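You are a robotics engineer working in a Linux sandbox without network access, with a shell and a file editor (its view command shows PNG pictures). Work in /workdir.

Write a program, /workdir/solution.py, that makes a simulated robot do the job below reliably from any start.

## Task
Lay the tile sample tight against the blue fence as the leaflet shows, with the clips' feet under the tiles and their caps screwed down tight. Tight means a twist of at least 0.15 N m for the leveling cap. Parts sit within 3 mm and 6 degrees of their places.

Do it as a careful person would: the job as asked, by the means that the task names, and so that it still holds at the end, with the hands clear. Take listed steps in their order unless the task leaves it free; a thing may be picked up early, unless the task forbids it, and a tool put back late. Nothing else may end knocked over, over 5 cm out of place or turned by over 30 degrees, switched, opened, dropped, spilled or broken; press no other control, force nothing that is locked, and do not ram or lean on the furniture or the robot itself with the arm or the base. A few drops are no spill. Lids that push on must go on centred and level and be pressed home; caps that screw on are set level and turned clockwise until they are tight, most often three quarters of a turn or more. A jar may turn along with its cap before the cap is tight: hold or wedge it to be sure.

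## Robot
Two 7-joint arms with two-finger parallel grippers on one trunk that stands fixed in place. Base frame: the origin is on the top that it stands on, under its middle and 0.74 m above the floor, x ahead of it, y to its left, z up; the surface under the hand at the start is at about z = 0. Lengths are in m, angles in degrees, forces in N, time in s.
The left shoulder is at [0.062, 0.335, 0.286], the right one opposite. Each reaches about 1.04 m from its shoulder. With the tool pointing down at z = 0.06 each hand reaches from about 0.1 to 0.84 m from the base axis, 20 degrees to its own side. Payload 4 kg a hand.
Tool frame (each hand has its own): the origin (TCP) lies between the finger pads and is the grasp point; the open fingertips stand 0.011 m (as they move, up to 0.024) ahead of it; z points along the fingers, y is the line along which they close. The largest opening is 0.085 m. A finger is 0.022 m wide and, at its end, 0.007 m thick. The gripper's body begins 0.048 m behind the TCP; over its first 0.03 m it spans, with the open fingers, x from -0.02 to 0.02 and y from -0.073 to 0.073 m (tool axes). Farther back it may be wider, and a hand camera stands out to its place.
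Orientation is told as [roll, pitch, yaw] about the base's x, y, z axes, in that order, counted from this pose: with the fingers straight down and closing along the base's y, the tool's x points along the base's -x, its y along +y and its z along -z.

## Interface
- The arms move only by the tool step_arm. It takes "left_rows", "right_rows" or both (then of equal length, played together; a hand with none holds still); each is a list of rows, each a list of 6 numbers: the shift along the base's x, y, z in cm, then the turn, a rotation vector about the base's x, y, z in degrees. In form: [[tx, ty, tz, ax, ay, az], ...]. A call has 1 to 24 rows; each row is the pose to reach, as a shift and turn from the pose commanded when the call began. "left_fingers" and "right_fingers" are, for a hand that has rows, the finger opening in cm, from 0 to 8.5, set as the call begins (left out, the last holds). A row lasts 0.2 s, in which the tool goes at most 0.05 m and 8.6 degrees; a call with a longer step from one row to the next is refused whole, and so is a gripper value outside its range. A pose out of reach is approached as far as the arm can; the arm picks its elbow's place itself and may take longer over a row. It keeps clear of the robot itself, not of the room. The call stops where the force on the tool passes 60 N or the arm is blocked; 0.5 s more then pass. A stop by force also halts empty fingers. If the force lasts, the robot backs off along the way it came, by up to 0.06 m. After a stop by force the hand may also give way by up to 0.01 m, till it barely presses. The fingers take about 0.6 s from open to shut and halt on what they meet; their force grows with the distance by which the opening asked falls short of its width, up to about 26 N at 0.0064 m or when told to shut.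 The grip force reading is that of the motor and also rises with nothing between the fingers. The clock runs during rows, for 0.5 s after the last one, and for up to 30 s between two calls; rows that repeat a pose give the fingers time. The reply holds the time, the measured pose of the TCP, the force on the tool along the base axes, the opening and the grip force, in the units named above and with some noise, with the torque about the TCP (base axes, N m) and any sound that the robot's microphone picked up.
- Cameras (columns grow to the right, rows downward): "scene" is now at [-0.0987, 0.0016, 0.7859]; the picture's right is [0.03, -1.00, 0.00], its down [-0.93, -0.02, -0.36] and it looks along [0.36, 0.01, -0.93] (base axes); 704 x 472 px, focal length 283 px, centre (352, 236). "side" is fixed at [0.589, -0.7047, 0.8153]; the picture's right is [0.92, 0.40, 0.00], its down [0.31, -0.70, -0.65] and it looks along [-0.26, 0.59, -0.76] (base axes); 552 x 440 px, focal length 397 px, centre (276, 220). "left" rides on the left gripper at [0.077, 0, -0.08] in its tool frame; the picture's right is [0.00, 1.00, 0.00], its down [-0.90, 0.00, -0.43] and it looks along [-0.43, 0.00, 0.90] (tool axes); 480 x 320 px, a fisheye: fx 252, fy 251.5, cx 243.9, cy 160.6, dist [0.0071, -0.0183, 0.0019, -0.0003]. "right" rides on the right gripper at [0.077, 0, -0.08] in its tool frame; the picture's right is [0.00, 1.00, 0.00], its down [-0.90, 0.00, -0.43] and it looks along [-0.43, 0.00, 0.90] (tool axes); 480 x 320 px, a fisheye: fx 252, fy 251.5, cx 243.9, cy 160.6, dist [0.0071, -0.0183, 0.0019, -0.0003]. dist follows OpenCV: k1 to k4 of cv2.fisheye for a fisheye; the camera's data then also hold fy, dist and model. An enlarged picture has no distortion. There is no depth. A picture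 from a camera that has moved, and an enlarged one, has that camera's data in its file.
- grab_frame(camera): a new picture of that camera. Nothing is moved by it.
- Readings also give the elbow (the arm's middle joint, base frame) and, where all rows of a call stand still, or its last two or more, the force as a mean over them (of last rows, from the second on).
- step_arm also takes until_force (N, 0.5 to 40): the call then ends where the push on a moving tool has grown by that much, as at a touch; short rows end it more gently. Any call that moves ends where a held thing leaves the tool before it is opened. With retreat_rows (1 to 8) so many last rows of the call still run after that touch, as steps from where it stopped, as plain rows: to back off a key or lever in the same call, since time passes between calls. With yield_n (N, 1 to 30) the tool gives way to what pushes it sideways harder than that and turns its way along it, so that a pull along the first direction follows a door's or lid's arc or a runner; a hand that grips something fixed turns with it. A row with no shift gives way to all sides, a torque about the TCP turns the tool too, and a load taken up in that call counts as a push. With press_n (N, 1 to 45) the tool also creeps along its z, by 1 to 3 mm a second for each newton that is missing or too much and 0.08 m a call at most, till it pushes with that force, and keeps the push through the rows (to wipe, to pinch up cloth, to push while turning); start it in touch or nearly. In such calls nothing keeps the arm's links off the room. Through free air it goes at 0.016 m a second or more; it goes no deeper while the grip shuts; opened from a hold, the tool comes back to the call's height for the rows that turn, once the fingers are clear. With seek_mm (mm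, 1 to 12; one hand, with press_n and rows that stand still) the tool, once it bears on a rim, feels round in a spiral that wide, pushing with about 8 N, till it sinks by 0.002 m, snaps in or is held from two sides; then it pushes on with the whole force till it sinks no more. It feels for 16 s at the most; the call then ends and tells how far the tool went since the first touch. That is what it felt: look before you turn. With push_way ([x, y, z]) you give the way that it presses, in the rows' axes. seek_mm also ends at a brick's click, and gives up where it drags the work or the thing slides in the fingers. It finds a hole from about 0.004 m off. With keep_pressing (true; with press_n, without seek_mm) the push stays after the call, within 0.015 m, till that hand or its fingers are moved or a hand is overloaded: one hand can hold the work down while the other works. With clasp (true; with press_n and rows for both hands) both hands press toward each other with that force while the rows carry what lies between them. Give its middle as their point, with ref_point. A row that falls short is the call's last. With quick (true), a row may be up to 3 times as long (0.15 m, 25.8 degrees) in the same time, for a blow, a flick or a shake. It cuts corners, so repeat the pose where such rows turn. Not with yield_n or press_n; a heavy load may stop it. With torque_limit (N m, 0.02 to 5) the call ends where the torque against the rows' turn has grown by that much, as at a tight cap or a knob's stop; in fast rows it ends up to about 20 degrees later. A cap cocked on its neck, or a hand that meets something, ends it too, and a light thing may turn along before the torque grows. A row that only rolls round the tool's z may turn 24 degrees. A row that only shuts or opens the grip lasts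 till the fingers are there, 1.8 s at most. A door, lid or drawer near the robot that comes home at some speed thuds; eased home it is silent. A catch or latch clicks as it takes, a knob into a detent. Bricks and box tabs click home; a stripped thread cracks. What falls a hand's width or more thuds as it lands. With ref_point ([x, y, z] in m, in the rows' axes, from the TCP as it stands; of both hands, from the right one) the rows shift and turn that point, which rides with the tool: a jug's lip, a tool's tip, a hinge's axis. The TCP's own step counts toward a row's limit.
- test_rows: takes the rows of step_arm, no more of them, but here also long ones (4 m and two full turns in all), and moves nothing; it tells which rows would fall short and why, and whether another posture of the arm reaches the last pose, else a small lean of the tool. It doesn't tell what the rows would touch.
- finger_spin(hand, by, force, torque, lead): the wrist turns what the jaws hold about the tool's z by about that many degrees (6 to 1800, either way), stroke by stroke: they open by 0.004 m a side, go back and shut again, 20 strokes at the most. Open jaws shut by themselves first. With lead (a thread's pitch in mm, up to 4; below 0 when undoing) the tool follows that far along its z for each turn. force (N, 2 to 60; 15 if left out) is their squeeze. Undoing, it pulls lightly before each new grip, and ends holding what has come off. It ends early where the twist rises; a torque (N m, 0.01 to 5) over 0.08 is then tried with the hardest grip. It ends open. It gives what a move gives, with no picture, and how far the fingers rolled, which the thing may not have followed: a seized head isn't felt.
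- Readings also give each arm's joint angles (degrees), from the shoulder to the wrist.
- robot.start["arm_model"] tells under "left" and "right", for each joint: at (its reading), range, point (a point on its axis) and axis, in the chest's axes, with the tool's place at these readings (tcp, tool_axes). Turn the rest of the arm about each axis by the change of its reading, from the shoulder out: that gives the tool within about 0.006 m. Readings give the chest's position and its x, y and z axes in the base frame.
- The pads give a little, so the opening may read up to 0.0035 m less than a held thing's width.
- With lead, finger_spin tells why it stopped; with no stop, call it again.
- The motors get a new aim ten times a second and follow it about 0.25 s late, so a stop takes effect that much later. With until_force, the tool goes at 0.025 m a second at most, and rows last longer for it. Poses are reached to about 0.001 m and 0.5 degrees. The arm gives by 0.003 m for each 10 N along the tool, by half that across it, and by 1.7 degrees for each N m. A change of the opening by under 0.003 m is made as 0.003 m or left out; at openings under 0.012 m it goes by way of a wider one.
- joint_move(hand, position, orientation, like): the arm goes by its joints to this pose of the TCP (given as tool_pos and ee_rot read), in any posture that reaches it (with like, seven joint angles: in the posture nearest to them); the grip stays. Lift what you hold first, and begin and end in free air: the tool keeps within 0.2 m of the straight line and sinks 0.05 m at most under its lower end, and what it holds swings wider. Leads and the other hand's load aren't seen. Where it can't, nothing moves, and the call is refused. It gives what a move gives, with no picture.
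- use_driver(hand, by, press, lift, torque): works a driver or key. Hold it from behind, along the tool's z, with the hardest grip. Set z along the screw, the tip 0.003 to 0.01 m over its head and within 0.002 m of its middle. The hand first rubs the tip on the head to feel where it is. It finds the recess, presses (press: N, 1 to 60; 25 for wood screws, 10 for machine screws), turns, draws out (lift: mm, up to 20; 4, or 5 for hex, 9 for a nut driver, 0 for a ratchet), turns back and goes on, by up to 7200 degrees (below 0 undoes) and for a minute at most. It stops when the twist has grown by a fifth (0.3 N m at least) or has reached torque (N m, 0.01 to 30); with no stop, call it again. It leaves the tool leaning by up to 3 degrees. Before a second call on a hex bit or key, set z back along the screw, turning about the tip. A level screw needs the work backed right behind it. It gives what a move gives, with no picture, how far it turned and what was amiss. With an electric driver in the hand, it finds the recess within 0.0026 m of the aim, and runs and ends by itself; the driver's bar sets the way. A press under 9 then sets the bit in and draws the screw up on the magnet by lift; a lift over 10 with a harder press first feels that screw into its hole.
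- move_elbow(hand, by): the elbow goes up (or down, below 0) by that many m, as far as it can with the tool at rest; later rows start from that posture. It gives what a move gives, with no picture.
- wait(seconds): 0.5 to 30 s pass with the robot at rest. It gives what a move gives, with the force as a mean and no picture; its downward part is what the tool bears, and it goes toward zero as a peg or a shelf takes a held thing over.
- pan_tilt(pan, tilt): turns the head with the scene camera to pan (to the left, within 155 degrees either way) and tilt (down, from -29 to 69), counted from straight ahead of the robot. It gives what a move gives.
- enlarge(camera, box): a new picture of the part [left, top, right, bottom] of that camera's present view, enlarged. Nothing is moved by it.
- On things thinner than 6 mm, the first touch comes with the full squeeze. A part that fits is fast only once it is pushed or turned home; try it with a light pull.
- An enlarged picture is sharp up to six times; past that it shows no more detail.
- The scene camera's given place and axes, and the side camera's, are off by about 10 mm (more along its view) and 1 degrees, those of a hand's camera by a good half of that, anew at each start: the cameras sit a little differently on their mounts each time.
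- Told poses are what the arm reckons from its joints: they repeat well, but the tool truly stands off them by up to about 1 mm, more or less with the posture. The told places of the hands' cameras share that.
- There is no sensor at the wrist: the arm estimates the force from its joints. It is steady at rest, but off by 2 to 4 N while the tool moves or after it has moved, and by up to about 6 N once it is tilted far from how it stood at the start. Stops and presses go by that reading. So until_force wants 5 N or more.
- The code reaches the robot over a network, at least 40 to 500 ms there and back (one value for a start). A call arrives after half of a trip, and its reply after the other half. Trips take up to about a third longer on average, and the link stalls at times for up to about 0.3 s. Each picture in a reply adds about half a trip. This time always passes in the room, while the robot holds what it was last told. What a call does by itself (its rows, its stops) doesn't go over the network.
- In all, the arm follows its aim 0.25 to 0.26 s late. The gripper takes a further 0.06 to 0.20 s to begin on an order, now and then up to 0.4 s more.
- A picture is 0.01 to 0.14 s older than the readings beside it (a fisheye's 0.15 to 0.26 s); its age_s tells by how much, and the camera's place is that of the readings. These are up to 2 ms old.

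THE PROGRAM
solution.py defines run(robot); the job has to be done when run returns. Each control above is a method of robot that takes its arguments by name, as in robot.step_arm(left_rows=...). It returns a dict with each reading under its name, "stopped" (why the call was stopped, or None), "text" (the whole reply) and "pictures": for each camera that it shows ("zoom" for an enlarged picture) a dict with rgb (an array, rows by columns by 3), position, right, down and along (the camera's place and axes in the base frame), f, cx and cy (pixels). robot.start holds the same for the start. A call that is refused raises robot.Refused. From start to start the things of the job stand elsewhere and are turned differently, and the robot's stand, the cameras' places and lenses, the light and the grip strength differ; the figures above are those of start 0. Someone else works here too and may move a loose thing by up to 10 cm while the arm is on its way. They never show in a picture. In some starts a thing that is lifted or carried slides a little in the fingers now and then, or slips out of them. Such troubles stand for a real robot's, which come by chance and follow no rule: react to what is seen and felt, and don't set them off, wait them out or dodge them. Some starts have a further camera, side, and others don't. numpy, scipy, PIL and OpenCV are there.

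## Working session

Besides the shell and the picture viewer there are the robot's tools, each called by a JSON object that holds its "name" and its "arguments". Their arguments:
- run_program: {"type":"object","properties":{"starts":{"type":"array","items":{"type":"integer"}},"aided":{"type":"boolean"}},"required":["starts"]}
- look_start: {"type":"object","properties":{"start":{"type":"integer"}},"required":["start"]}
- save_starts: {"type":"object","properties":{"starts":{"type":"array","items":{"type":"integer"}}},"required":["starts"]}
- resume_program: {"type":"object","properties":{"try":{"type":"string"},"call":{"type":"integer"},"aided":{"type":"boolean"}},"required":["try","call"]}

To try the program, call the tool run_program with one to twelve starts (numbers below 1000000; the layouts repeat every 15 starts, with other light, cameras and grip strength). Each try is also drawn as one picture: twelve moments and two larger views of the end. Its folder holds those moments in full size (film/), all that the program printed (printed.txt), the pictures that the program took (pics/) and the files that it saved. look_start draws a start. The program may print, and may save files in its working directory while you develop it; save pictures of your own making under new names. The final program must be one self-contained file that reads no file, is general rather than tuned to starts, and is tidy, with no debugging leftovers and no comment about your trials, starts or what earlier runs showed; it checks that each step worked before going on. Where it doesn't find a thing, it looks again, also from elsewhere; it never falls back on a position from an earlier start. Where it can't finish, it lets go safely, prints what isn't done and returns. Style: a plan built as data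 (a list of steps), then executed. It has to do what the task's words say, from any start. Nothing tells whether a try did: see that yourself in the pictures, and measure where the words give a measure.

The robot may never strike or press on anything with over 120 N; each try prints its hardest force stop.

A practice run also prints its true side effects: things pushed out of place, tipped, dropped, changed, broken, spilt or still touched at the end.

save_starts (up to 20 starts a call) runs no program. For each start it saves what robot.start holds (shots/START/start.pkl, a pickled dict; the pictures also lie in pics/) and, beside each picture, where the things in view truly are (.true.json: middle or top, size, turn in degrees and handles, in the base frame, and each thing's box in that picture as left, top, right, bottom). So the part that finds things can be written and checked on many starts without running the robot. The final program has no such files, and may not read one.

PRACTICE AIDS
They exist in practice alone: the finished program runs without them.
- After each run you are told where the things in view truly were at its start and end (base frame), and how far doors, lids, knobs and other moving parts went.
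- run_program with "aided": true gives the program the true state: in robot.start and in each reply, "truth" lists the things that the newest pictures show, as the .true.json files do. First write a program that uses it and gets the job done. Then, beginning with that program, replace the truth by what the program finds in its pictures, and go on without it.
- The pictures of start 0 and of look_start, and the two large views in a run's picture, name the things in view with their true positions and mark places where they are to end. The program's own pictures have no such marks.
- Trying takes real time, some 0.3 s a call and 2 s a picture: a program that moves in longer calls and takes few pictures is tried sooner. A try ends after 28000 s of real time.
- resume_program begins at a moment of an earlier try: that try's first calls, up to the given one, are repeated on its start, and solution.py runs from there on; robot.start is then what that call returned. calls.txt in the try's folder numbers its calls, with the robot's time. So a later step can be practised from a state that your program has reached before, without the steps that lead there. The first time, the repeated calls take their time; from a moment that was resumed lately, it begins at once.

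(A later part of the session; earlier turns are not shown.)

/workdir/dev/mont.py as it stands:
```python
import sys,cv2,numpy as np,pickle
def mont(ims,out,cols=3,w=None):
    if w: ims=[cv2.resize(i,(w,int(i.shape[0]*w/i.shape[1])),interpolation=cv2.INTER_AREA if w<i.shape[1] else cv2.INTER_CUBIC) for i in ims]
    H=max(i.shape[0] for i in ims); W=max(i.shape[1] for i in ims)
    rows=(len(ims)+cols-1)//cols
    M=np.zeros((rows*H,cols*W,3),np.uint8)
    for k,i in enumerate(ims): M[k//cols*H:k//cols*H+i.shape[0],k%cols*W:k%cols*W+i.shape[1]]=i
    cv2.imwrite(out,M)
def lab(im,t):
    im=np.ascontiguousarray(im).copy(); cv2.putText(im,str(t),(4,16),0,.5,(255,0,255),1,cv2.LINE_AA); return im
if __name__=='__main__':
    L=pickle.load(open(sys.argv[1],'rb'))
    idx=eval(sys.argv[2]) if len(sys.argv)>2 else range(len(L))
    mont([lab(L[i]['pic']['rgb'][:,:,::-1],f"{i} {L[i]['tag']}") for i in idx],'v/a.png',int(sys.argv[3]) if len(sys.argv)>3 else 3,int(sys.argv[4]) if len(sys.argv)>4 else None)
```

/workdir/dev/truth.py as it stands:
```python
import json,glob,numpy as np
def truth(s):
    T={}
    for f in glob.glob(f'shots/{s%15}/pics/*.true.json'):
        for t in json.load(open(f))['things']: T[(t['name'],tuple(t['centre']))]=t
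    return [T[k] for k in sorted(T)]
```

```bash
cd /workdir && cat src/20_vision.py
```

```text
# --------------------------------------------------------------------------------------- vision

def ramp(value, low, high):
    return np.clip((value - low) / (high - low), 0, 1).astype(np.float32)


def nudge(change, about):
    """The small motion [x, y, z, rotation vector] about a point."""
    return shift(*(about + change[:3])) @ turn(*change[3:]) @ shift(*-np.asarray(about))


class View:
    """A picture and the camera that took it. The camera sits on a carrier, a hand or the head."""

    def __init__(self, picture, carrier, told=None):
        self.rgb = picture["rgb"].astype(np.float32)
        self.carrier = carrier
        self.told = self.told_pose(picture) if told is None else told
        self.focal = np.array([picture["f"], picture.get("fy", picture["f"])], float)
        self.centre = np.array([picture["cx"], picture["cy"]], float) - 0.5
        self.dist = picture.get("dist")
        self.table_colour = np.array([1.13, 1.0, 0.79]) * 105
        self.correct(np.eye(4))
        self.clear = np.ones(self.rgb.shape[:2], np.float32)
        self.maps = {}

    @staticmethod
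    def told_pose(picture):
        pose = shift(*picture["position"])
        u, _, v = np.linalg.svd(np.array([picture["right"], picture["down"], picture["along"]]).T)
        pose[:3, :3] = u @ v
        return pose

    def correct(self, mount):
        """Allows for the camera's error of mounting, a small motion in the carrier's frame."""
        self.pose = self.carrier @ mount @ inv(self.carrier) @ self.told
        self.origin = self.pose[:3, 3]
        return self

    def bend(self, angle):
        return 1 + sum(k * angle ** (2 * i + 2) for i, k in enumerate(self.dist))

    def project(self, points):
        local = (np.asarray(points, float) - self.origin) @ self.pose[:3, :3]
        if self.dist is None:
            return local[..., :2] / np.maximum(local[..., 2:], 1e-3) * self.focal + self.centre
        radius = np.maximum(np.linalg.norm(local[..., :2], axis=-1, keepdims=True), 1e-9)
        angle = np.minimum(np.arctan2(radius, local[..., 2:]), 1.5)
        return local[..., :2] * angle * self.bend(angle) / radius * self.focal + self.centre

    def on_plane(self, pixels, z):
        """Where the rays through these pixels meet the height z."""
        m = (np.asarray(pixels, float) - self.centre) / self.focal
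        depth = np.ones(m.shape[:-1] + (1,))
        if self.dist is not None:
            angle = radius = np.maximum(np.linalg.norm(m, axis=-1, keepdims=True), 1e-9)
            for _ in range(6):
                angle = radius / self.bend(angle)
            m, depth = m * np.sin(angle) / radius, np.cos(angle)
        rays = np.concatenate([m, depth], -1) @ self.pose[:3, :3].T
        return self.origin + rays * (z - self.origin[2]) / np.minimum(rays[..., 2:], -1e-3)

    def frame(self, point, half):
        """A box inside the picture that reaches `half` pixels round a point, if it can."""
        size = np.array(self.rgb.shape[1::-1])
        half = np.minimum(half, size / 2)
        middle = np.clip(self.project(point), half, size - half)
        return np.r_[middle - half, middle + half].round().astype(int).tolist()

    def read(self, image, pixels):
        """The image's values at these pixels; zero outside the picture."""
        shape = pixels.shape[:-1]
        grid = np.clip(pixels, -9, 9000).astype(np.float32).reshape(-1, shape[-1], 2)
        if len(grid) > 30000:
            grid = grid.reshape(shape[0], -1, 2)
        values = cv2.remap(image, grid[..., 0], grid[..., 1], cv2.INTER_LINEAR)
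        return values.reshape(shape + image.shape[2:])

    def silhouette(self, bodies, grow=0):
        """The mask of the pixels that these convex bodies cover."""
        mask = np.zeros(self.clear.shape, np.uint8)
        for body in bodies:
            a, b = np.triu_indices(len(body))
            mix = np.linspace(0, 1, 7)[:, None, None]
            points = (mix * body[a] + (1 - mix) * body[b]).reshape(-1, 3)
            points = points[(points - self.origin) @ self.pose[:3, 2] > 0.01]
            if len(points) > 2:
                pixels = np.clip(self.project(points), -5000, 5000).round().astype(np.int32)
                cv2.fillConvexPoly(mask, cv2.convexHull(pixels), 1)
        return cv2.dilate(mask, np.ones((2 * grow + 1,) * 2, np.uint8))

    def hide(self, bodies, grow=2):
        """Leaves out of all measurements what lies behind these bodies."""
        self.clear = self.clear * (1 - self.silhouette(bodies, grow))
        return self

    def likeness(self, colour):
        """How much each pixel has this colour, from 0 to 1, judged against the table's colour."""
        if not self.maps:
            smooth = cv2.GaussianBlur(self.rgb, (0, 0), 0.7)
            r, g, b = np.moveaxis(smooth / self.table_colour + 0.04, -1, 0)
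            total = r + g + b
            warm, cool = np.log(r / g), np.log(b / g)
            lit = ramp(total, 0.55, 0.8)
            self.maps = {
                "red": ramp((r - np.maximum(g, b)) / total, 0.05, 0.14),
                "yellow": ramp((np.minimum(r, g) - b) / total, 0.04, 0.13),
                "green": ramp(-warm, 0.12, 0.20) * ramp(-cool, -0.36, -0.28) * lit,
                "blue": ramp(cool - warm, 0.55, 0.80) * ramp(cool, 0.33, 0.45),
                "cream": (ramp(total, 3.3, 3.9) * ramp(cool, 0.04, 0.10) * ramp(-cool, -0.34, -0.27)
                          * ramp(warm, -0.22, -0.15)),
                "table": ramp(-abs(warm), -0.09, -0.05) * ramp(-abs(cool), -0.13, -0.08) * lit}
        return self.maps[colour]


class TopView:
    """A square of a level plane, drawn as seen from straight above."""

    def __init__(self, view, middle, half, z, cell=0.004):
        self.view, self.cell = view, cell
        self.corner = np.asarray(middle[:2]) - half
        steps = np.arange(int(2 * half / cell)) * cell
        x, y = np.meshgrid(self.corner[0] + steps, self.corner[1] + steps)
        self.pixels = view.project(np.dstack([x, y, np.full_like(x, z)]))
        self.clear = view.read(view.clear, self.pixels)

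    def draw(self, colour):
        return self.view.read(self.view.likeness(colour), self.pixels) * self.clear

    def point(self, cell):
        return self.corner + np.asarray(cell) * self.cell

    def stencil(self, rectangles, yaw, half, grow=0.0):
        """The (x range, y range) rectangles, turned about the middle of a square image."""
        n = int(half / self.cell)
        image = np.zeros((2 * n + 1,) * 2, np.uint8)
        for xs, ys in rectangles:
            points = box((xs[0] - grow, xs[1] + grow), (ys[0] - grow, ys[1] + grow), [0])
            cells = apply(turn(z=yaw), points[[0, 1, 3, 2]])[:, :2] / self.cell + n
            cv2.fillConvexPoly(image, (cells * 16).round().astype(np.int32), 1, shift=4)
        return image.astype(np.float32)

    def match(self, colour, rectangles, yaws, least):
        """Yields, the best first, the (x, y, yaw) where the rectangles have that colour and
        their surroundings don't."""
        image = self.draw(colour)
        half = max(np.hypot(x, y) for xs, ys in rectangles for x in xs for y in ys) + 0.03

        def mean(kernel):
            kernel = kernel / kernel.sum()
            seen = cv2.filter2D(self.clear, -1, kernel, borderType=cv2.BORDER_CONSTANT)
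            total = cv2.filter2D(image, -1, kernel, borderType=cv2.BORDER_CONSTANT)
            return total / np.maximum(seen, 0.6)

        best, best_yaw = np.zeros_like(image), np.zeros_like(image)
        for yaw in yaws if image.sum() > 50 else []:
            inner, near, far = (self.stencil(rectangles, yaw, half, g) for g in (-0.003, 0.002, 0.014))
            score = mean(inner) - mean(far - near)
            best_yaw[score > best] = yaw
            best = np.maximum(best, score)
        while best.max() > least:
            row, column = np.unravel_index(best.argmax(), best.shape)
            yaw = best_yaw[row, column]
            yield (*self.point([column, row]), yaw)
            taken = self.stencil(rectangles, yaw, half, 0.02)
            rows, columns = np.nonzero(taken)
            best[np.clip(rows + row - len(taken) // 2, 0, len(best) - 1),
                 np.clip(columns + column - len(taken) // 2, 0, len(best) - 1)] = 0


def outline(view, pieces, pose, spacing):
    """Points on the outline of convex pieces, in their own frame, and its normals in the picture."""
    toward = apply(pose, np.vstack(pieces).mean(0)) - view.origin
    aim = Rotation.align_vectors([[0, 0, 1]], [toward])[0].as_matrix()

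    def flatten(points):
        local = (apply(pose, points) - view.origin) @ aim.T
        return (local[:, :2] / np.maximum(local[:, 2:], 1e-3)).astype(np.float32)

    rims = [p[cv2.convexHull(flatten(p) * 1000, returnPoints=False)[:, 0]] for p in pieces]
    points, ahead = [], []
    for rim in rims:
        ends = np.roll(rim, -1, 0)
        lengths = np.linalg.norm(ends - rim, axis=1)
        marks = np.arange(spacing / 2, lengths.sum(), spacing)
        edge = np.searchsorted(np.cumsum(lengths), marks)
        way = (ends - rim)[edge] / lengths[edge, None]
        samples = ends[edge] - way * (np.cumsum(lengths)[edge] - marks)[:, None]
        free = np.ones(len(samples), bool)
        for other in (r for r in rims if r is not rim):
            a = flatten(other)
            side, offset = np.roll(a, -1, 0) - a, flatten(samples)[:, None] - a
            free &= (side[:, 0] * offset[..., 1] - side[:, 1] * offset[..., 0]).min(1) < 0
        points.append(samples[free])
        ahead.append(samples[free] + way[free] * 1e-4)
    points, ahead = np.vstack(points), np.vstack(ahead)
    tangents = view.project(apply(pose, ahead)) - view.project(apply(pose, points))
    tangents /= np.maximum(np.linalg.norm(tangents, axis=1, keepdims=True), 1e-9)
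    return points, tangents[:, ::-1] * [1, -1]


def find_edges(view, kind, pixels, normals, reach):
    """Looks for the part's edge along each normal, up to `reach` pixels either way.

    Returns the offsets, which points have an edge, and which could be seen at all."""
    steps = np.arange(-reach - 1.5, reach + 1.6, 0.5)
    lines = pixels[:, None] + steps[None, :, None] * normals[:, None]
    clear = view.read(view.clear, lines) > 0.99
    if kind.is_tile:
        # The glaze is even, so its edge is the first marked change on the way out.
        profile = np.log(view.read(view.rgb, lines) + 25)
        profile = cv2.GaussianBlur(profile, (7, 1), 1.2)
        change = profile[:, 4:] - profile[:, :-4]
        grey = change.mean(-1, keepdims=True)
        slope = np.linalg.norm(2.5 * (change - grey) + 0.6 * grey, axis=-1) * clear[:, 4:]
        strong = slope >= np.maximum(0.07, 0.35 * slope.max(1, keepdims=True))
    else:
        profile = cv2.GaussianBlur(view.read(view.likeness(kind.colour), lines), (5, 1), 0.8)
        slope = (profile[:, :-4] - profile[:, 4:]) * clear[:, 4:]
        rank = slope * np.exp(-0.5 * (steps[2:-2] / (reach + 1)) ** 2)
        strong = (slope > 0.25) & (rank >= 0.85 * rank.max(1, keepdims=True))
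    peak = strong[:, 1:-1] & (slope[:, 1:-1] >= slope[:, :-2]) & (slope[:, 1:-1] > slope[:, 2:])
    at, row = peak.argmax(1) + 1, np.arange(len(pixels))
    before, top, after = (slope[row, at + d] for d in (-1, 0, 1))
    offsets = steps[at + 2] + 0.25 * (before - after) / np.minimum(before - 2 * top + after, -1e-6)
    seen = clear[:, len(steps) // 2 - 3:len(steps) // 2 + 4].all(1)
    return offsets, peak.any(1) & clear[row, at] & clear[row, np.minimum(at + 6, len(steps) - 1)], seen


ON_A_LEVEL = np.diag([0.01, 0.01, 0.0, 0.0, 0.0, 15.0])[[0, 1, 5]]


@dataclass
class Fit:
    pose: np.ndarray
    agreement: float = 0.0      # share of the outline in sight that lies on an edge
    in_sight: float = 0.0       # share of the outline that is in sight

    @property
    def good(self):
        return self.agreement > 0.6 and self.in_sight > 0.4


def fit(views, kind, pose, freedoms=ON_A_LEVEL, doubt=0.008):
    """Moves a part's model till its outline lies on the edges in the pictures.

    Each row of `freedoms` is a motion that the part may have made, at its usual size, about its
    middle and in the base's axes. `doubt` is how far off the outline may be at first."""
    middle = apply(pose, kind.middle)
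    amounts = np.zeros(len(freedoms))
    spacing = 0.005 if kind.is_tile else 0.0015

    def moved(values):
        return nudge(values @ freedoms, middle) @ pose

    result = Fit(pose)
    for reach in np.geomspace(doubt, min(doubt, 0.0012), 6):
        now = moved(amounts)
        rates, misses, close, seen = [], [], [], []
        for view in views:
            size = np.linalg.norm(middle - view.origin) / view.focal[0]     # of a pixel at the part
            points, normals = outline(view, kind.pieces, now, spacing)
            pixels = view.project(apply(now, points))
            offsets, found, visible = find_edges(view, kind, pixels, normals, max(2, round(reach / size)))
            unit = max(1.0, 0.00025 / size)
            rate = [((view.project(apply(moved(amounts + 0.01 * e), points)) - pixels) * normals).sum(1)
                    for e in np.eye(len(amounts))]
            rates.append(np.transpose(rate)[found] * 100 / unit)
            misses.append(offsets[found] / unit)
            close.append((found & (abs(offsets) < max(1.3, 0.0008 / size)))[visible])
            seen.append(visible)
        rates, misses = np.vstack(rates), np.concatenate(misses)
        if len(misses) < 8:
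            return Fit(now)
        step = np.zeros(len(amounts))
        for _ in range(8):
            left = misses - rates @ step
            weights = 0.3 / (1 + (left / max(0.5, np.median(abs(left)))) ** 2)
            step = np.linalg.solve((rates.T * weights) @ rates + np.eye(len(step)),
                                   (rates.T * weights) @ misses - amounts)
        amounts = amounts + step
        close = np.concatenate(close)
        result = Fit(moved(amounts), close.sum() / max(1, len(close)), np.concatenate(seen).mean())
    return result


def colour_share(view, kind, pose):
    """The share of the part's silhouette that shows its colour."""
    mask = view.silhouette([apply(pose, p[::max(1, len(p) // 24)]) for p in kind.pieces]) * view.clear
    return (view.likeness(kind.colour) * mask).sum() / max(1.0, mask.sum())


def find_board(view):
    """The board's rough pose from its L of blue fences, or None."""
    top = TopView(view, (0.3, 0.0), 0.75, FENCE_TOP, cell=0.005)
    about_middle = [tuple(np.subtract(r, m) for r, m in zip(fence, BOARD_MIDDLE)) for fence in FENCES]
    for x, y, yaw in top.match("blue", about_middle, np.arange(0, 360, 3), 0.6):
        return flat(x, y, 0, yaw) @ shift(*-BOARD_MIDDLE[:2])
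    return None


def find_screws(view, board):
    """The fence's white screws in a picture, as (index, pixel) pairs."""
    blue = (view.likeness("blue") > 0.5).astype(np.uint8)
    contours, nesting = cv2.findContours(blue, cv2.RETR_CCOMP, cv2.CHAIN_APPROX_NONE)
    spots = []
    for contour, links in zip(contours, nesting[0] if contours else []):
        if links[3] < 0 or len(contour) < 8:
            continue
        across = np.ptp(view.on_plane(contour[:, 0], FENCE_TOP), axis=0)[:2]
        mask = cv2.drawContours(np.zeros_like(blue), [contour], -1, 1, -1)
        red = view.rgb[..., 0]
        low = np.median(red[cv2.dilate(mask, np.ones((5, 5), np.uint8)) > mask])
        high = red[mask > 0].max()
        if across.min() > 0.004 and across.max() < 0.018 and high > low + 35:
            moments = cv2.moments(mask * np.clip((red - low) / (high - low) - 0.2, 0, 0.6))
            spots.append([moments["m10"] / moments["m00"], moments["m01"] / moments["m00"]])
    if len(spots) < 2:
        return []
    errors = view.on_plane(spots, FENCE_TOP)[:, None, :2] - apply(board, SCREWS)[:, :2]
    near = errors[np.linalg.norm(errors, axis=-1) < 0.05]
    groups = [np.argwhere(np.linalg.norm(errors - e, axis=-1) < 0.016) for e in near]
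    best = max(groups, key=len, default=[])
    return [(screw, np.array(spots[spot])) for spot, screw in best] if len(best) > 1 else []


def solve_mount(sightings, board, pivot, board_is_known=False):
    """A camera's error of mounting and the board's pose, from (view, screws) pairs.

    Returns them and the typical miss, in metres on the board."""
    usual = np.array([0.007] * 3 + [0.8] * 3 + [0.03, 0.03, 3.0]) * np.r_[[1] * 6, [not board_is_known] * 3]

    def unpack(x):
        x = x * usual
        return nudge(x[:6], pivot), board @ flat(x[6], x[7], 0, x[8])

    def misses(x):
        mount, pose = unpack(x)
        screws = apply(pose, SCREWS)
        return np.concatenate([(view.correct(mount).on_plane(pixel, FENCE_TOP) - screws[i])[:2]
                               for view, found in sightings for i, pixel in found])

    x = least_squares(lambda x: np.r_[misses(x) / 0.0004, x / 2], np.zeros(9), loss="soft_l1").x
    return (*unpack(x), np.median(abs(misses(x))))


def table_colour(views, board):
    """The table's colour as one camera shows it, from a band around the board."""
    band = filled((-0.02, 0.28), (-0.10, 0.36), (0, 0), 0.01)
    band = apply(board, band[(band[:, 0] > 0.24) | (abs(band[:, 1] - BOARD_MIDDLE[1]) > 0.19)])
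    colours = np.vstack([v.read(v.rgb * v.clear[..., None], v.project(band)) for v in views])
    colours = colours[(colours[:, 0] > colours[:, 1]) & (colours[:, 1] > 1.08 * colours[:, 2])]
    return np.median(colours, axis=0) if len(colours) > 30 else views[0].table_colour


def find_table(view, board):
    """The corners of the part of the table that the picture shows."""
    middle = apply(board, BOARD_MIDDLE)
    top = TopView(view, middle, 0.9, 0.0, cell=0.008)
    mask = cv2.morphologyEx((top.draw("table") > 0.5).astype(np.uint8), cv2.MORPH_OPEN, np.ones((6, 6)))
    _, labels, stats, _ = cv2.connectedComponentsWithStats(mask)
    large = 1 + np.flatnonzero(stats[1:, cv2.CC_STAT_AREA] > 0.25 * stats[1:, cv2.CC_STAT_AREA].max(initial=0))
    points = np.vstack([top.point(np.argwhere(np.isin(labels, large))[:, ::-1]), middle[:2]])
    return cv2.convexHull(points.astype(np.float32))[:, 0]


def find_leaflet(view, board):
    """The leaflet's pose: where the table shows just outside its outline and not inside it."""
    def border(margin):
        up = np.linspace(0.05, 0.5, 10)
        sides = [np.c_[-LEAFLET_LEAN * up, np.full(10, s * (LEAFLET_WIDTH / 2 + margin)), LEAFLET_HEIGHT * up]
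                 for s in (-1, 1)]
        return np.vstack(sides + [box([margin], np.linspace(-0.2, 0.2, 20), [0.0])])

    places = apply(board, filled((-0.25, -0.02), (-0.15, 0.40), (0, 0), 0.006))
    best = (-np.inf, None)
    for yaw in heading(board) + np.arange(-45, 46, 1.5):
        outer, inner = (view.read(view.likeness("table"),
                                  view.project(places[:, None] + apply(turn(z=yaw), border(m)))).mean(1)
                        for m in (0.007, -0.007))
        score = outer - inner
        if score.max() > best[0]:
            best = (score.max(), flat(*places[score.argmax()], yaw))
    return best[1]


def guess_tiles(view, kind, middle, half):
    top = TopView(view, middle, half, kind.size[2])
    rectangle = tuple((-s / 2, s / 2) for s in kind.size[:2])
    found = top.match(kind.colour, [rectangle], np.arange(0, 180, 5), 0.5)
    return [[flat(x, y, 0, yaw)] for x, y, yaw in itertools.islice(found, 6)]


def guess_small_parts(view, kind):
    mask = (view.likeness(kind.colour) * view.clear > 0.5).astype(np.uint8)
    mask = cv2.morphologyEx(mask, cv2.MORPH_CLOSE, np.ones((3, 3), np.uint8))
    _, _, stats, middles = cv2.connectedComponentsWithStats(mask)
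    guesses = []
    for area, pixel in zip(stats[1:, cv2.CC_STAT_AREA], middles[1:]):
        point = view.on_plane(pixel, 0.011)
        area = area * (np.linalg.norm(point - view.origin) / view.focal[0]) ** 2
        if 0.0003 < area < 0.003:
            guesses.append([flat(*point[:2], 0, yaw) for yaw in np.arange(0, kind.period, 30)])
    return guesses
```

```bash
cd /workdir && cat src/30_room.py src/40_arm.py
```

```text
# ------------------------------------------------------------------------- reach and obstacles

SIDES = {"left": 1, "right": -1}
UPPER_ARM, FOREARM, HAND = 0.4208, 0.3143, 0.3095
ARM_RADIUS = 0.047
CRUISE = 0.072          # a hand and its load travel no lower than this


def shoulder(side):
    return np.array([0.06, 0.33 * SIDES[side], 0.286])


def parking_pose(side):
    x, y, _ = shoulder(side) + apply(turn(z=40 * SIDES[side]), [0.36, 0, 0])
    return flat(x, y, 0.34, -50 * SIDES[side]) @ DOWN


class Posture:
    """How an arm reaches each of several tool poses, with its elbow straight up."""

    def __init__(self, side, poses):
        poses = np.reshape(poses, (-1, 4, 4))
        self.wrists = poses[:, :3, 3] - HAND * poses[:, :3, 2]
        x, y, z = (self.wrists - shoulder(side)).T
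        span = np.sqrt(x * x + y * y + z * z)

        def corner(a, b, opposite):
            return np.arccos(np.clip((a * a + b * b - opposite ** 2) / (2 * a * b), -1, 1))

        swing = np.arctan2(y, x)
        pitch = np.arctan2(np.hypot(x, y), z) - corner(UPPER_ARM, span, FOREARM)
        bend = np.pi - corner(UPPER_ARM, FOREARM, span)
        upper = Rotation.from_euler("ZY", np.c_[swing, pitch])
        self.elbows = shoulder(side) + upper.apply([0, 0, UPPER_ARM])
        forearm = Rotation.from_euler("ZY", np.c_[swing, pitch + bend]).as_matrix()
        w = forearm.transpose(0, 2, 1) @ poses[:, :3, :3] * [-1, -1, 1]
        twist, nod = np.arctan2(w[:, 1, 2], w[:, 0, 2]), np.arccos(np.clip(w[:, 2, 2], -1, 1))
        roll = np.arctan2(w[:, 2, 1], -w[:, 2, 0])
        s = SIDES[side]
        self.joints = np.degrees(np.c_[-s * swing, pitch, 0 * pitch, bend, s * twist, nod, s * roll])
        swing, _, _, bend, twist, nod, roll = abs(self.joints).T
        self.possible = ((swing < 165) & (bend > 14) & (bend < 143.5) & (twist < 125)
                         & (nod > 5) & (nod < 110) & (roll < 168))
        near_limits = [(bend - 133) / 10, (38 - bend) / 15, (roll - 135) / 20, (20 - nod) / 15,
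                       (twist - 80) / 40]
        self.strain = np.where(self.possible, (np.maximum(near_limits, 0) ** 2).sum(0), np.inf)


def line(a, b, step=0.02):
    return np.linspace(a, b, int(np.linalg.norm(np.subtract(b, a)) / step) + 2)


def robot_bodies(side):
    """What of the robot itself is in this arm's way, as (points, distance to keep) pairs."""
    other = "left" if side == "right" else "right"
    parked = Posture(other, parking_pose(other))
    joints = [shoulder(other), parked.elbows[0], parked.wrists[0]]
    columns = [line(shoulder(s) * [1, 1, 0], shoulder(s) + [0, 0, 0.02], 0.015) for s in SIDES]
    return [(post(0.052, 0.0, 0.06, 0.012), 0.010),
            (filled((-0.115, 0.08), (-0.03, 0.03), (0.095, 0.115), 0.015), 0.012),
            (line([0, 0, 0.06], [0, 0, 0.10]), 0.045),
            (line([0, 0, 0.11], [-0.16, 0, 0.74]), 0.034),
            (np.vstack(columns), 0.060),
            (np.vstack([line(a, b) for a, b in zip(joints, joints[1:])]), 0.08),
            (line(parked.wrists[0], parking_pose(other)[:3, 3] + [0, 0, 0.06]), 0.12)]


def leaflet_cloud():
    up = spread(0, 1, 0.065)
    faces = [np.c_[foot + (-LEAFLET_LEAN - foot) * up, 0 * up, LEAFLET_HEIGHT * up]
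             for foot in (0.0, -0.07, -0.13, -LEAFLET_DEPTH)]
    return np.vstack([np.vstack(faces) + [0, y, 0] for y in spread(-0.21, 0.21, 0.02)])


def within(polygon, points):
    """How far each point lies inside a convex polygon; negative outside."""
    sides = np.roll(polygon, -1, 0) - polygon
    inward = sides[:, ::-1] * [-1, 1] / np.maximum(np.linalg.norm(sides, axis=1, keepdims=True), 1e-9)
    return ((np.asarray(points)[..., None, :2] - polygon) * inward).sum(-1).min(-1)


def box_distance(points, boxes):
    outside = np.maximum(np.maximum(boxes[:, 0] - points[:, None], points[:, None] - boxes[:, 1]), 0)
    return np.sqrt((outside ** 2).sum(-1).min(1))


@dataclass
class Load:
    """A part in a hand."""
    kind: Kind
    grip: np.ndarray        # the tool's pose in the part's frame


def extremes(gap, load=None):
    """The corners of the hand and of what it holds, in the tool frame."""
    points = [corners(b) for b in hand_boxes(gap)]
    if load:
        points.append(apply(inv(load.grip), corners(load.kind.bounds)))
    return np.vstack(points)


def raised(pose, height, gap, load=None):
    """The pose straight above or below at which the hand's lowest point is at this height."""
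    return shift(z=height - apply(pose, extremes(gap, load))[:, 2].min()) @ pose


class Obstacles:
    """All that one arm has to keep clear of."""

    def __init__(self, side, board, leaflet, table, clouds):
        self.side, self.board, self.table = side, board, table
        tall = robot_bodies(side) + [(apply(leaflet, leaflet_cloud()), 0.018)]
        fences = np.vstack([filled(*f, (FENCE_TOP, FENCE_TOP), 0.007) for f in FENCES])
        groups = tall + [(cloud, 0.0025) for cloud in [apply(board, fences), *clouds]]
        self.points = np.vstack([points for points, _ in groups])
        self.margins = np.concatenate([np.full(len(points), margin) for points, margin in groups])
        self.tree = cKDTree(self.points)
        self.tall = np.arange(len(self.points)) < sum(len(points) for points, _ in tall)
        own_column = np.linalg.norm(self.points[:, :2] - shoulder(side)[:2], axis=1) < 0.001
        self.tall &= ~own_column

    def over_ground(self, points):
        """Whether the points are above the bed and the table, and high up where the table ends."""
        x, y, _ = apply(inv(self.board), points).T
        over_bed = (abs(x - np.mean(BED[0])) < np.ptp(BED[0]) / 2 + 0.005) \
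            & (abs(y - np.mean(BED[1])) < np.ptp(BED[1]) / 2 + 0.005)
        ground = np.where(within(self.table, points) < -0.09, 0.28, RIB_TOP * over_bed)
        return (points[:, 2] > ground + 0.0005).all()

    def room(self, poses, gap, load=None, wanted=0.0):
        """The least spare distance of the arm to any obstacle; the search ends below `wanted`."""
        boxes, outermost = hand_boxes(gap), extremes(gap)
        posture = Posture(self.side, poses)
        least = 0.05
        for pose, wrist, elbow in zip(np.reshape(poses, (-1, 4, 4)), posture.wrists, posture.elbows):
            if not self.over_ground(np.vstack([apply(pose, outermost), wrist - [0, 0, ARM_RADIUS]])):
                return -1.0
            near = self.tree.query_ball_point(apply(pose, [0, 0, -0.06]), 0.24)
            local = apply(inv(pose), self.points[near])
            spare = [box_distance(local, boxes) - self.margins[near]]
            if load:
                spare.append(box_distance(apply(load.grip, local), load.kind.bounds[None]) - self.margins[near])
            for a, b in ((apply(pose, [0, 0, -0.19]), wrist), (wrist, elbow)):
                offsets = self.points[self.tall] - a
                along = np.clip(offsets @ (b - a) / ((b - a) @ (b - a)), 0, 1)
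                distance = np.linalg.norm(offsets - along[:, None] * (b - a), axis=1)
                spare.append(distance - self.margins[self.tall] - ARM_RADIUS)
            least = min(least, np.concatenate(spare).min())
            if least < wanted:
                break
        return least

    def can_descend(self, pose, gap):
        """Whether the hand can come straight down to this pose."""
        path = straight(pose, raised(pose, CRUISE + 0.012, gap), 0.012)
        return Posture(self.side, path).possible.all() and self.room([pose] + path, gap) >= 0


# ---------------------------------------------------------------------------------------- paths

def straight(start, goal, step=0.04, angle=7.5):
    """Evenly spaced poses after `start`, up to `goal`."""
    way, about = goal[:3, 3] - start[:3, 3], turn_vector(goal @ inv(start))
    n = int(max(1, np.ceil(np.linalg.norm(way) / step), np.ceil(np.linalg.norm(about) / angle)))
    return [placed(turn(*about * i / n) @ start, start[:3, 3] + way * i / n) for i in range(1, n + 1)]


def polar(side, pose):
    """A tool pose as seen from the shoulder: the wrist's bearing and distance, the tool's height,
    its lean (two numbers) and its roll."""
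    x, y, _ = apply(pose, [0, 0, -HAND]) - shoulder(side)
    bearing = np.degrees(np.arctan2(y, x))
    local = turn(z=-bearing) @ pose @ DOWN
    axis = np.cross([0, 0, 1], local[:3, 2])
    tip = axis / max(np.linalg.norm(axis), 1e-9) * lean(local)
    return np.array([bearing, np.hypot(x, y), pose[2, 3], tip[0], tip[1], heading(turn(*-tip) @ local)])


def sweep(side, start, goal, turns, bulge, height, outermost):
    """A path round the shoulder that keeps the hand's outermost points above `height`."""
    a, b = polar(side, start), polar(side, goal)
    b[5] = a[5] + wrap(b[5] - a[5]) + 360 * turns
    share = np.linspace(0, 1, 240)
    bearing, radius, z, tip_x, tip_y, roll = (a + share[:, None] * (b - a)).T
    radius = np.maximum(radius + bulge * np.sin(np.pi * share), min(a[1], b[1], 0.255))
    swing = Rotation.from_rotvec(np.outer(bearing, [0, 0, 1]), degrees=True)
    rotations = (swing * Rotation.from_rotvec(np.c_[tip_x, tip_y, 0 * z], degrees=True)
                 * Rotation.from_rotvec(np.outer(roll, [0, 0, 1]), degrees=True))
    poses = np.tile(np.eye(4), (len(z), 1, 1))
    poses[:, :3, :3] = rotations.as_matrix() @ DOWN[:3, :3]
    poses[:, :3, 3] = shoulder(side) + swing.apply(np.outer(radius, [1, 0, 0])) + HAND * poses[:, :3, 2]
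    poses[:, 2, 3] = np.maximum(z, height - (poses[:, 2, :3] @ outermost.T).min(1))
    effort = np.maximum(np.linalg.norm(np.diff(poses[:, :3, 3], axis=0), axis=1) / 0.04,
                        np.degrees((rotations[1:] * rotations[:-1].inv()).magnitude()) / 7.0)
    done = np.r_[0, np.cumsum(effort + 1e-9)]
    rows = np.searchsorted(done, np.linspace(0, done[-1], int(done[-1]) + 2)[1:-1])
    return [poses[0], *poses[rows], poses[-1]]


def routes(obstacles, start, goal, gap, load):
    """Yields free paths from one pose to another, the plainest first: up, across and down."""
    side, outermost = obstacles.side, extremes(gap, load)
    ends = [max(pose, raised(pose, CRUISE, gap, load), key=lambda p: p[2, 3]) for pose in (start, goal)]
    wanted = min(0.010, obstacles.room(ends, gap, load, -1.0) - 0.002)
    detours = itertools.product((CRUISE, 0.14, 0.21, 0.30), (0, -0.07, 0.07, -0.15, 0.15, -0.28), (0, 1, -1))
    for height, bulge, turns in sorted(detours, key=lambda d: d[0] + 0.6 * abs(d[1]) + 0.02 * abs(d[2])):
        across = sweep(side, start, goal, turns, bulge, height, outermost)
        up, down = (straight(a, b) * int(abs(a - b)[2, 3] > 0.002)
                    for a, b in ((start, across[0]), (across[-1], goal)))
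        posture = Posture(side, across)
        if (posture.possible[2:-1].all() and abs(np.diff(posture.joints[:, 6])).max() < 60
                and obstacles.room(across + [p for p in up + down if p[2, 3] > max(e[2, 3] for e in ends)],
                                   gap, load, wanted) >= wanted):
            yield up + up[-1:] + across[1:] + across[-1:] * bool(down) + down


# ----------------------------------------------------------------------------------------- arms

class Setback(Exception):
    """Something went otherwise than planned; the step can be tried again."""


class Dropped(Setback):
    """The part is no longer in the hand."""


class Arm:
    """One arm with its hand and camera."""

    def __init__(self, robot, side):
        self.robot, self.side = robot, side
        self.note(robot.start)
        self.aim = self.pose                    # the pose last commanded
        self.lens = robot.start["pictures"][side]
        self.camera = inv(self.pose) @ View.told_pose(self.lens)
        self.mount = np.eye(4)                  # the camera's error of mounting
        self.table_colour = None
        self.board = None                       # the board's pose as this arm reckons it
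        self.load = None
        self.parked = False

    def note(self, reply):
        pose = shift(*reply[self.side + "_tool_pos"])
        pose[:3, :3] = Rotation.from_euler("xyz", reply[self.side + "_ee_rot"], degrees=True).as_matrix()
        self.pose = pose @ DOWN
        self.gap = reply[self.side + "_finger_gap"]
        self.twist = reply[self.side + "_torque"][2]
        self.joints = np.array(reply[self.side + "_joint angles"])
        self.elbow = np.array(reply[self.side + "_elbow"])

    def rows(self, poses, base):
        rows, last = [], np.zeros(3)
        for pose in poses:
            about = turn_vector(pose @ inv(base))
            other_way = about * (1 - 360 / max(np.linalg.norm(about), 1e-9))
            last = min(about, other_way, key=lambda v: np.linalg.norm(v - last))
            rows.append(np.r_[100 * (pose - base)[:3, 3], last].round(4).tolist())
        return {self.side + "_rows": rows}

    def play(self, poses, base, gap=None, **options):
        """Goes through the poses, taking `base` for the present one. True if a limit in the options ends it."""
        if gap is not None:
            options[self.side + "_fingers"] = round(100 * gap, 2)
        self.parked = False
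        for first in range(0, len(poses), 24):
            reply = self.robot.step_arm(**self.rows(poses[first:first + 24], base), **options)
            self.note(reply)
            base = self.aim = poses[first:first + 24][-1]
            stopped = reply["stopped"] or ""
            if stopped or "press_n" in options:
                self.aim = self.pose
            if self.load and ("left the tool" in stopped or self.gap < self.load.kind.width - 0.006):
                raise Dropped(f"the {self.load.kind.name} slipped out of the fingers")
            if "asked" in stopped:
                return True
            if stopped:
                raise Setback(f"the {self.side} arm {stopped}")
        return False

    def follow(self, path, gap=None):
        """Moves through free air and comes to rest."""
        self.play(path + path[-1:], self.pose, gap)
        miss = inv(path[-1]) @ self.pose
        if np.linalg.norm(miss[:3, 3]) > 0.004 or np.linalg.norm(turn_vector(miss)) > 2.5:
            self.aim = self.pose
            raise Setback(f"the {self.side} arm fell short of its pose")

    def glide(self, goal, gap=None, step=0.03):
        self.follow(straight(self.pose, goal, step), gap)

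    def settle(self, goal, within=0.0003):
        """Moves to a pose close by and takes out what error is left."""
        self.glide(goal, step=0.015)
        for _ in range(3):
            if apart(self.pose, goal) < within:
                break
            self.glide(goal)

    def bear(self, way, step=0.002, **options):
        """Shifts the tool from its commanded pose, as it must while it touches something."""
        return self.play(straight(self.aim, shift(*way) @ self.aim, step), self.aim, **options)

    def lower(self, depth, force=6.0):
        """Goes down by `depth` or till it meets something. Returns how far it stopped short."""
        bottom = self.pose[2, 3] - depth
        for _ in range(4):
            before = self.pose[2, 3]
            if not self.bear([0, 0, bottom - before], 0.004, until_force=force):
                break
            if before - self.pose[2, 3] < 0.0015 or self.pose[2, 3] - bottom < 0.0025:
                break
            self.bear([0, 0, 0.0008])       # the force reading wanders, so a touch has to repeat
        return self.pose[2, 3] - bottom

    def roll(self, angle, step=22.0, sink=0.0, **options):
        """Turns the tool about the plumb line through it."""
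        n = int(np.ceil(abs(angle) / step))
        poses = [placed(turn(z=angle * i / n) @ self.aim, self.aim[:3, 3] - [0, 0, sink * i / n])
                 for i in range(1, n + 1)]
        return self.play(poses, self.aim, **options)

    def fingers(self, gap):
        self.play([self.aim], self.aim, gap)

    def release(self, gap):
        self.load = None
        self.fingers(gap)

    def rise(self, height=CRUISE):
        goal = raised(self.pose, height, self.gap, self.load)
        if goal[2, 3] > self.pose[2, 3] + 0.001:
            self.glide(goal, step=0.02)

    def can_follow(self, path):
        picked = np.unique(np.linspace(0, len(path) - 1, 24).round().astype(int))
        reply = self.robot.test_rows(**self.rows([path[i] for i in picked], self.pose))
        return "every row is in reach" in reply["text"]

    def mend_posture(self):
        """Brings the elbow back up if it has wandered aside."""
        if Posture(self.side, self.pose).elbows[0, 2] - self.elbow[2] > 0.02:
            self.note(self.robot.move_elbow(hand=self.side, by=0.2))
            self.aim = self.pose

    def is_twisted(self):
        """Whether the joints hold the tool in another way than the paths are planned for."""
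        return abs(self.joints[2]) > 95 or abs(self.joints[4]) > 150 or self.joints[5] < -15 or self.joints[1] < -20

    def unwind(self, pose):
        """Goes to a pose high up, with the joints as the paths are planned for."""
        angles = Rotation.from_matrix((pose @ DOWN)[:3, :3]).as_euler("xyz", degrees=True)
        self.note(self.robot.joint_move(hand=self.side, position=pose[:3, 3].tolist(), orientation=angles.tolist(),
                                        like=Posture(self.side, pose).joints[0].tolist()))
        self.aim = self.pose

    def picture(self, around=None, half=None):
        """A picture of the hand's camera: plain, or enlarged to `half` pixels round a point."""
        if half is None:
            picture = self.robot.grab_frame(camera=self.side)["pictures"][self.side]
        else:
            plain = View(self.lens, self.pose, self.pose @ self.camera).correct(self.mount)
            picture = self.robot.enlarge(camera=self.side, box=plain.frame(around, half))["pictures"]["zoom"]
        view = View(picture, View.told_pose(picture) @ inv(self.camera)).correct(self.mount)
        if self.table_colour is not None:
            view.table_colour = self.table_colour
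        return view.hide([apply(view.carrier, corners(b)) for b in hand_boxes(self.gap)[:BOXES_IN_SIGHT]])
```

```bash
cd /workdir; cat dev/lib.py; cat dev/base.py; ls dev runs shots/0 shots/0/*
```

```text
import sys,glob,pickle,json,numpy as np,cv2
sys.path.insert(0,'/workdir/dev')
from mont import mont,lab
from truth import truth
src=''.join(open(f).read() for f in sorted(glob.glob('/workdir/src/[0-8]*.py')))
open('/tmp/sol.py','w').write(src); sys.path.insert(0,'/tmp')
from sol import *
def tool(r,h):
    T=shift(*r[h+'_tool_pos']); T[:3,:3]=Rotation.from_euler('xyz',r[h+'_ee_rot'],degrees=True).as_matrix(); return T@DOWN
def draw(im,view,kind,pose,col=(255,0,255),k=1):
    p,_=outline(view,kind.pieces,pose,.004 if kind.is_tile else .002)
    for q in (view.project(apply(pose,p))+.5)*k-.5: cv2.circle(im,(int(np.clip(q[0],-99,9999)*8),int(np.clip(q[1],-99,9999)*8)),6,col,-1,cv2.LINE_AA,3)
def big(view,k=1): return cv2.resize(view.rgb.astype(np.uint8)[:,:,::-1].copy(),None,fx=k,fy=k,interpolation=cv2.INTER_CUBIC)
def mk(e,m=None):
    h=e['cam']; T=tool(e['r'],h); g=e['r'][h+'_finger_gap']; v=View(e['pic'],T)
    if m: v.correct(m[0]); v.table_colour=m[2]
    v.hide([apply(T,corners(b)) for b in hand_boxes(g)[:BOXES_IN_SIGHT]])
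    return v
import numpy as np, cv2, pickle
from scipy.spatial.transform import Rotation as Rot
R0=np.diag([-1.,1,-1])
def Rz(a): return Rot.from_euler('z',a,degrees=True).as_matrix()
def rpy(r): return Rot.from_euler('xyz',r,degrees=True).as_matrix()@R0
class Dev:
    def __init__(s,robot):
        s.robot=robot; s.r=robot.start; s.log=[]
    def pose(s,h): return np.array(s.r[h+'_tool_pos']), rpy(s.r[h+'_ee_rot'])
    def step(s,h,rows,fingers=None,**kw):
        kw[h+'_rows']=[[float(x) for x in r] for r in rows]
        if fingers is not None: kw[h+'_fingers']=fingers*100
        s.r=s.robot.step_arm(**kw)
        if s.r['stopped']: print('  stopped:',s.r['stopped'])
        return s.r
    def move(s,h,p=None,R=None,fingers=None,v=0.04,w=8,**kw):
        p0,Ra=s.pose(h)
        p=p0 if p is None else np.array(p,float); R=Ra if R is None else R
        rv=np.degrees(Rot.from_matrix(R@Ra.T).as_rotvec()); d=p-p0
        n=int(max(1,np.ceil(np.linalg.norm(d)/v),np.ceil(np.linalg.norm(rv)/w)))
        while n>0:
            m=min(n,24)
            r=s.step(h,[np.r_[d*100,rv]*(i+1)/n for i in range(m)],fingers,**kw)
            if r['stopped']: break
            d=d*(1-m/n); rv=rv*(1-m/n); n-=m
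        return s.r
    def show(s,h,tag=''):
        r=s.r; print(tag,r['time_s'],r[h+'_tool_pos'],r[h+'_ee_rot'],'F',r[h+'_force'],'T',r[h+'_torque'],'gap',r[h+'_finger_gap'],r[h+'_finger_force'],'q',r[h+'_joint angles'])
    def snap(s,h,box=None,tag=''):
        z=s.robot.grab_frame(camera=h) if box is None else s.robot.enlarge(camera=h,box=[float(b) for b in box])
        pic=list(z['pictures'].values())[0]
        s.log.append(dict(tag=tag,cam=h,pic=pic,r={k:v for k,v in s.r.items() if k not in('pictures','text')},keys=list(z)))
        return pic
    def zoom_at(s,h,P,half,tag=''):
        p,R=s.pose(h); c=p+R@[0.077,0,-0.08]
        A=R@np.array([[0,1,0],[-.9026,0,-.4305],[-.4305,0,.9026]]).T
        v=A.T@(np.array(P)-c); r=np.hypot(v[0],v[1]); th=np.arctan2(r,v[2])
        u=np.array([243.9,160.6])+252*th*v[:2]/max(r,1e-9)
        u=np.clip(u,[half*1.5,half],[480-half*1.5,320-half])
        return s.snap(h,[u[0]-half*1.5,u[1]-half,u[0]+half*1.5,u[1]+half],tag)
    def save(s,n='log.pkl'): pickle.dump(s.log,open(n,'wb'))
    def jm(s,h,p,o,like):
        s.r=s.robot.joint_move(hand=h,position=p,orientation=o,like=like)
    def still(s,h,n=2,fingers=None): return s.step(h,[[0]*6]*n,fingers)
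    def fixed_zoom(s,cam,P,half,tag=''):
        c=s.robot.start['pictures'][cam]; d=np.array(P)-c['position']; z=d@c['along']
        u=np.array([d@c['right']/z*c['f']+c['cx'],d@c['down']/z*c['f']+c['cy']]); h=half*c['f']/z
        H,W=c['rgb'].shape[:2]
        return s.snap(cam,[max(0,u[0]-h),max(0,u[1]-h),min(W,u[0]+h),min(H,u[1]+h)],tag)
def B(u,v,z): return np.array([0.3878-v,0.0736-u,z])
shots/0/start.pkl

dev:
M0.pkl
ba.py
base.py
cam.py
fix0_left.pkl
fix0_right.pkl
kin.py
lib.py
mont.py
ortho.py
t.py
truth.py

runs:
002_start0
003_start0
004_start0
005_start0
006_start0
007_start0
008_start0
009_start0
010_start0
011_start0
012_start0
013_start0
014_start0
015_start0
016_start0
017_start0

shots/0:
pics
start.pkl

shots/0/pics:
000_left.json
000_left.png
000_left.true.json
000_right.json
000_right.png
000_right.true.json
000_scene.json
000_scene.png
000_scene.true.json
000_side.json
000_side.png
000_side.true.json
```

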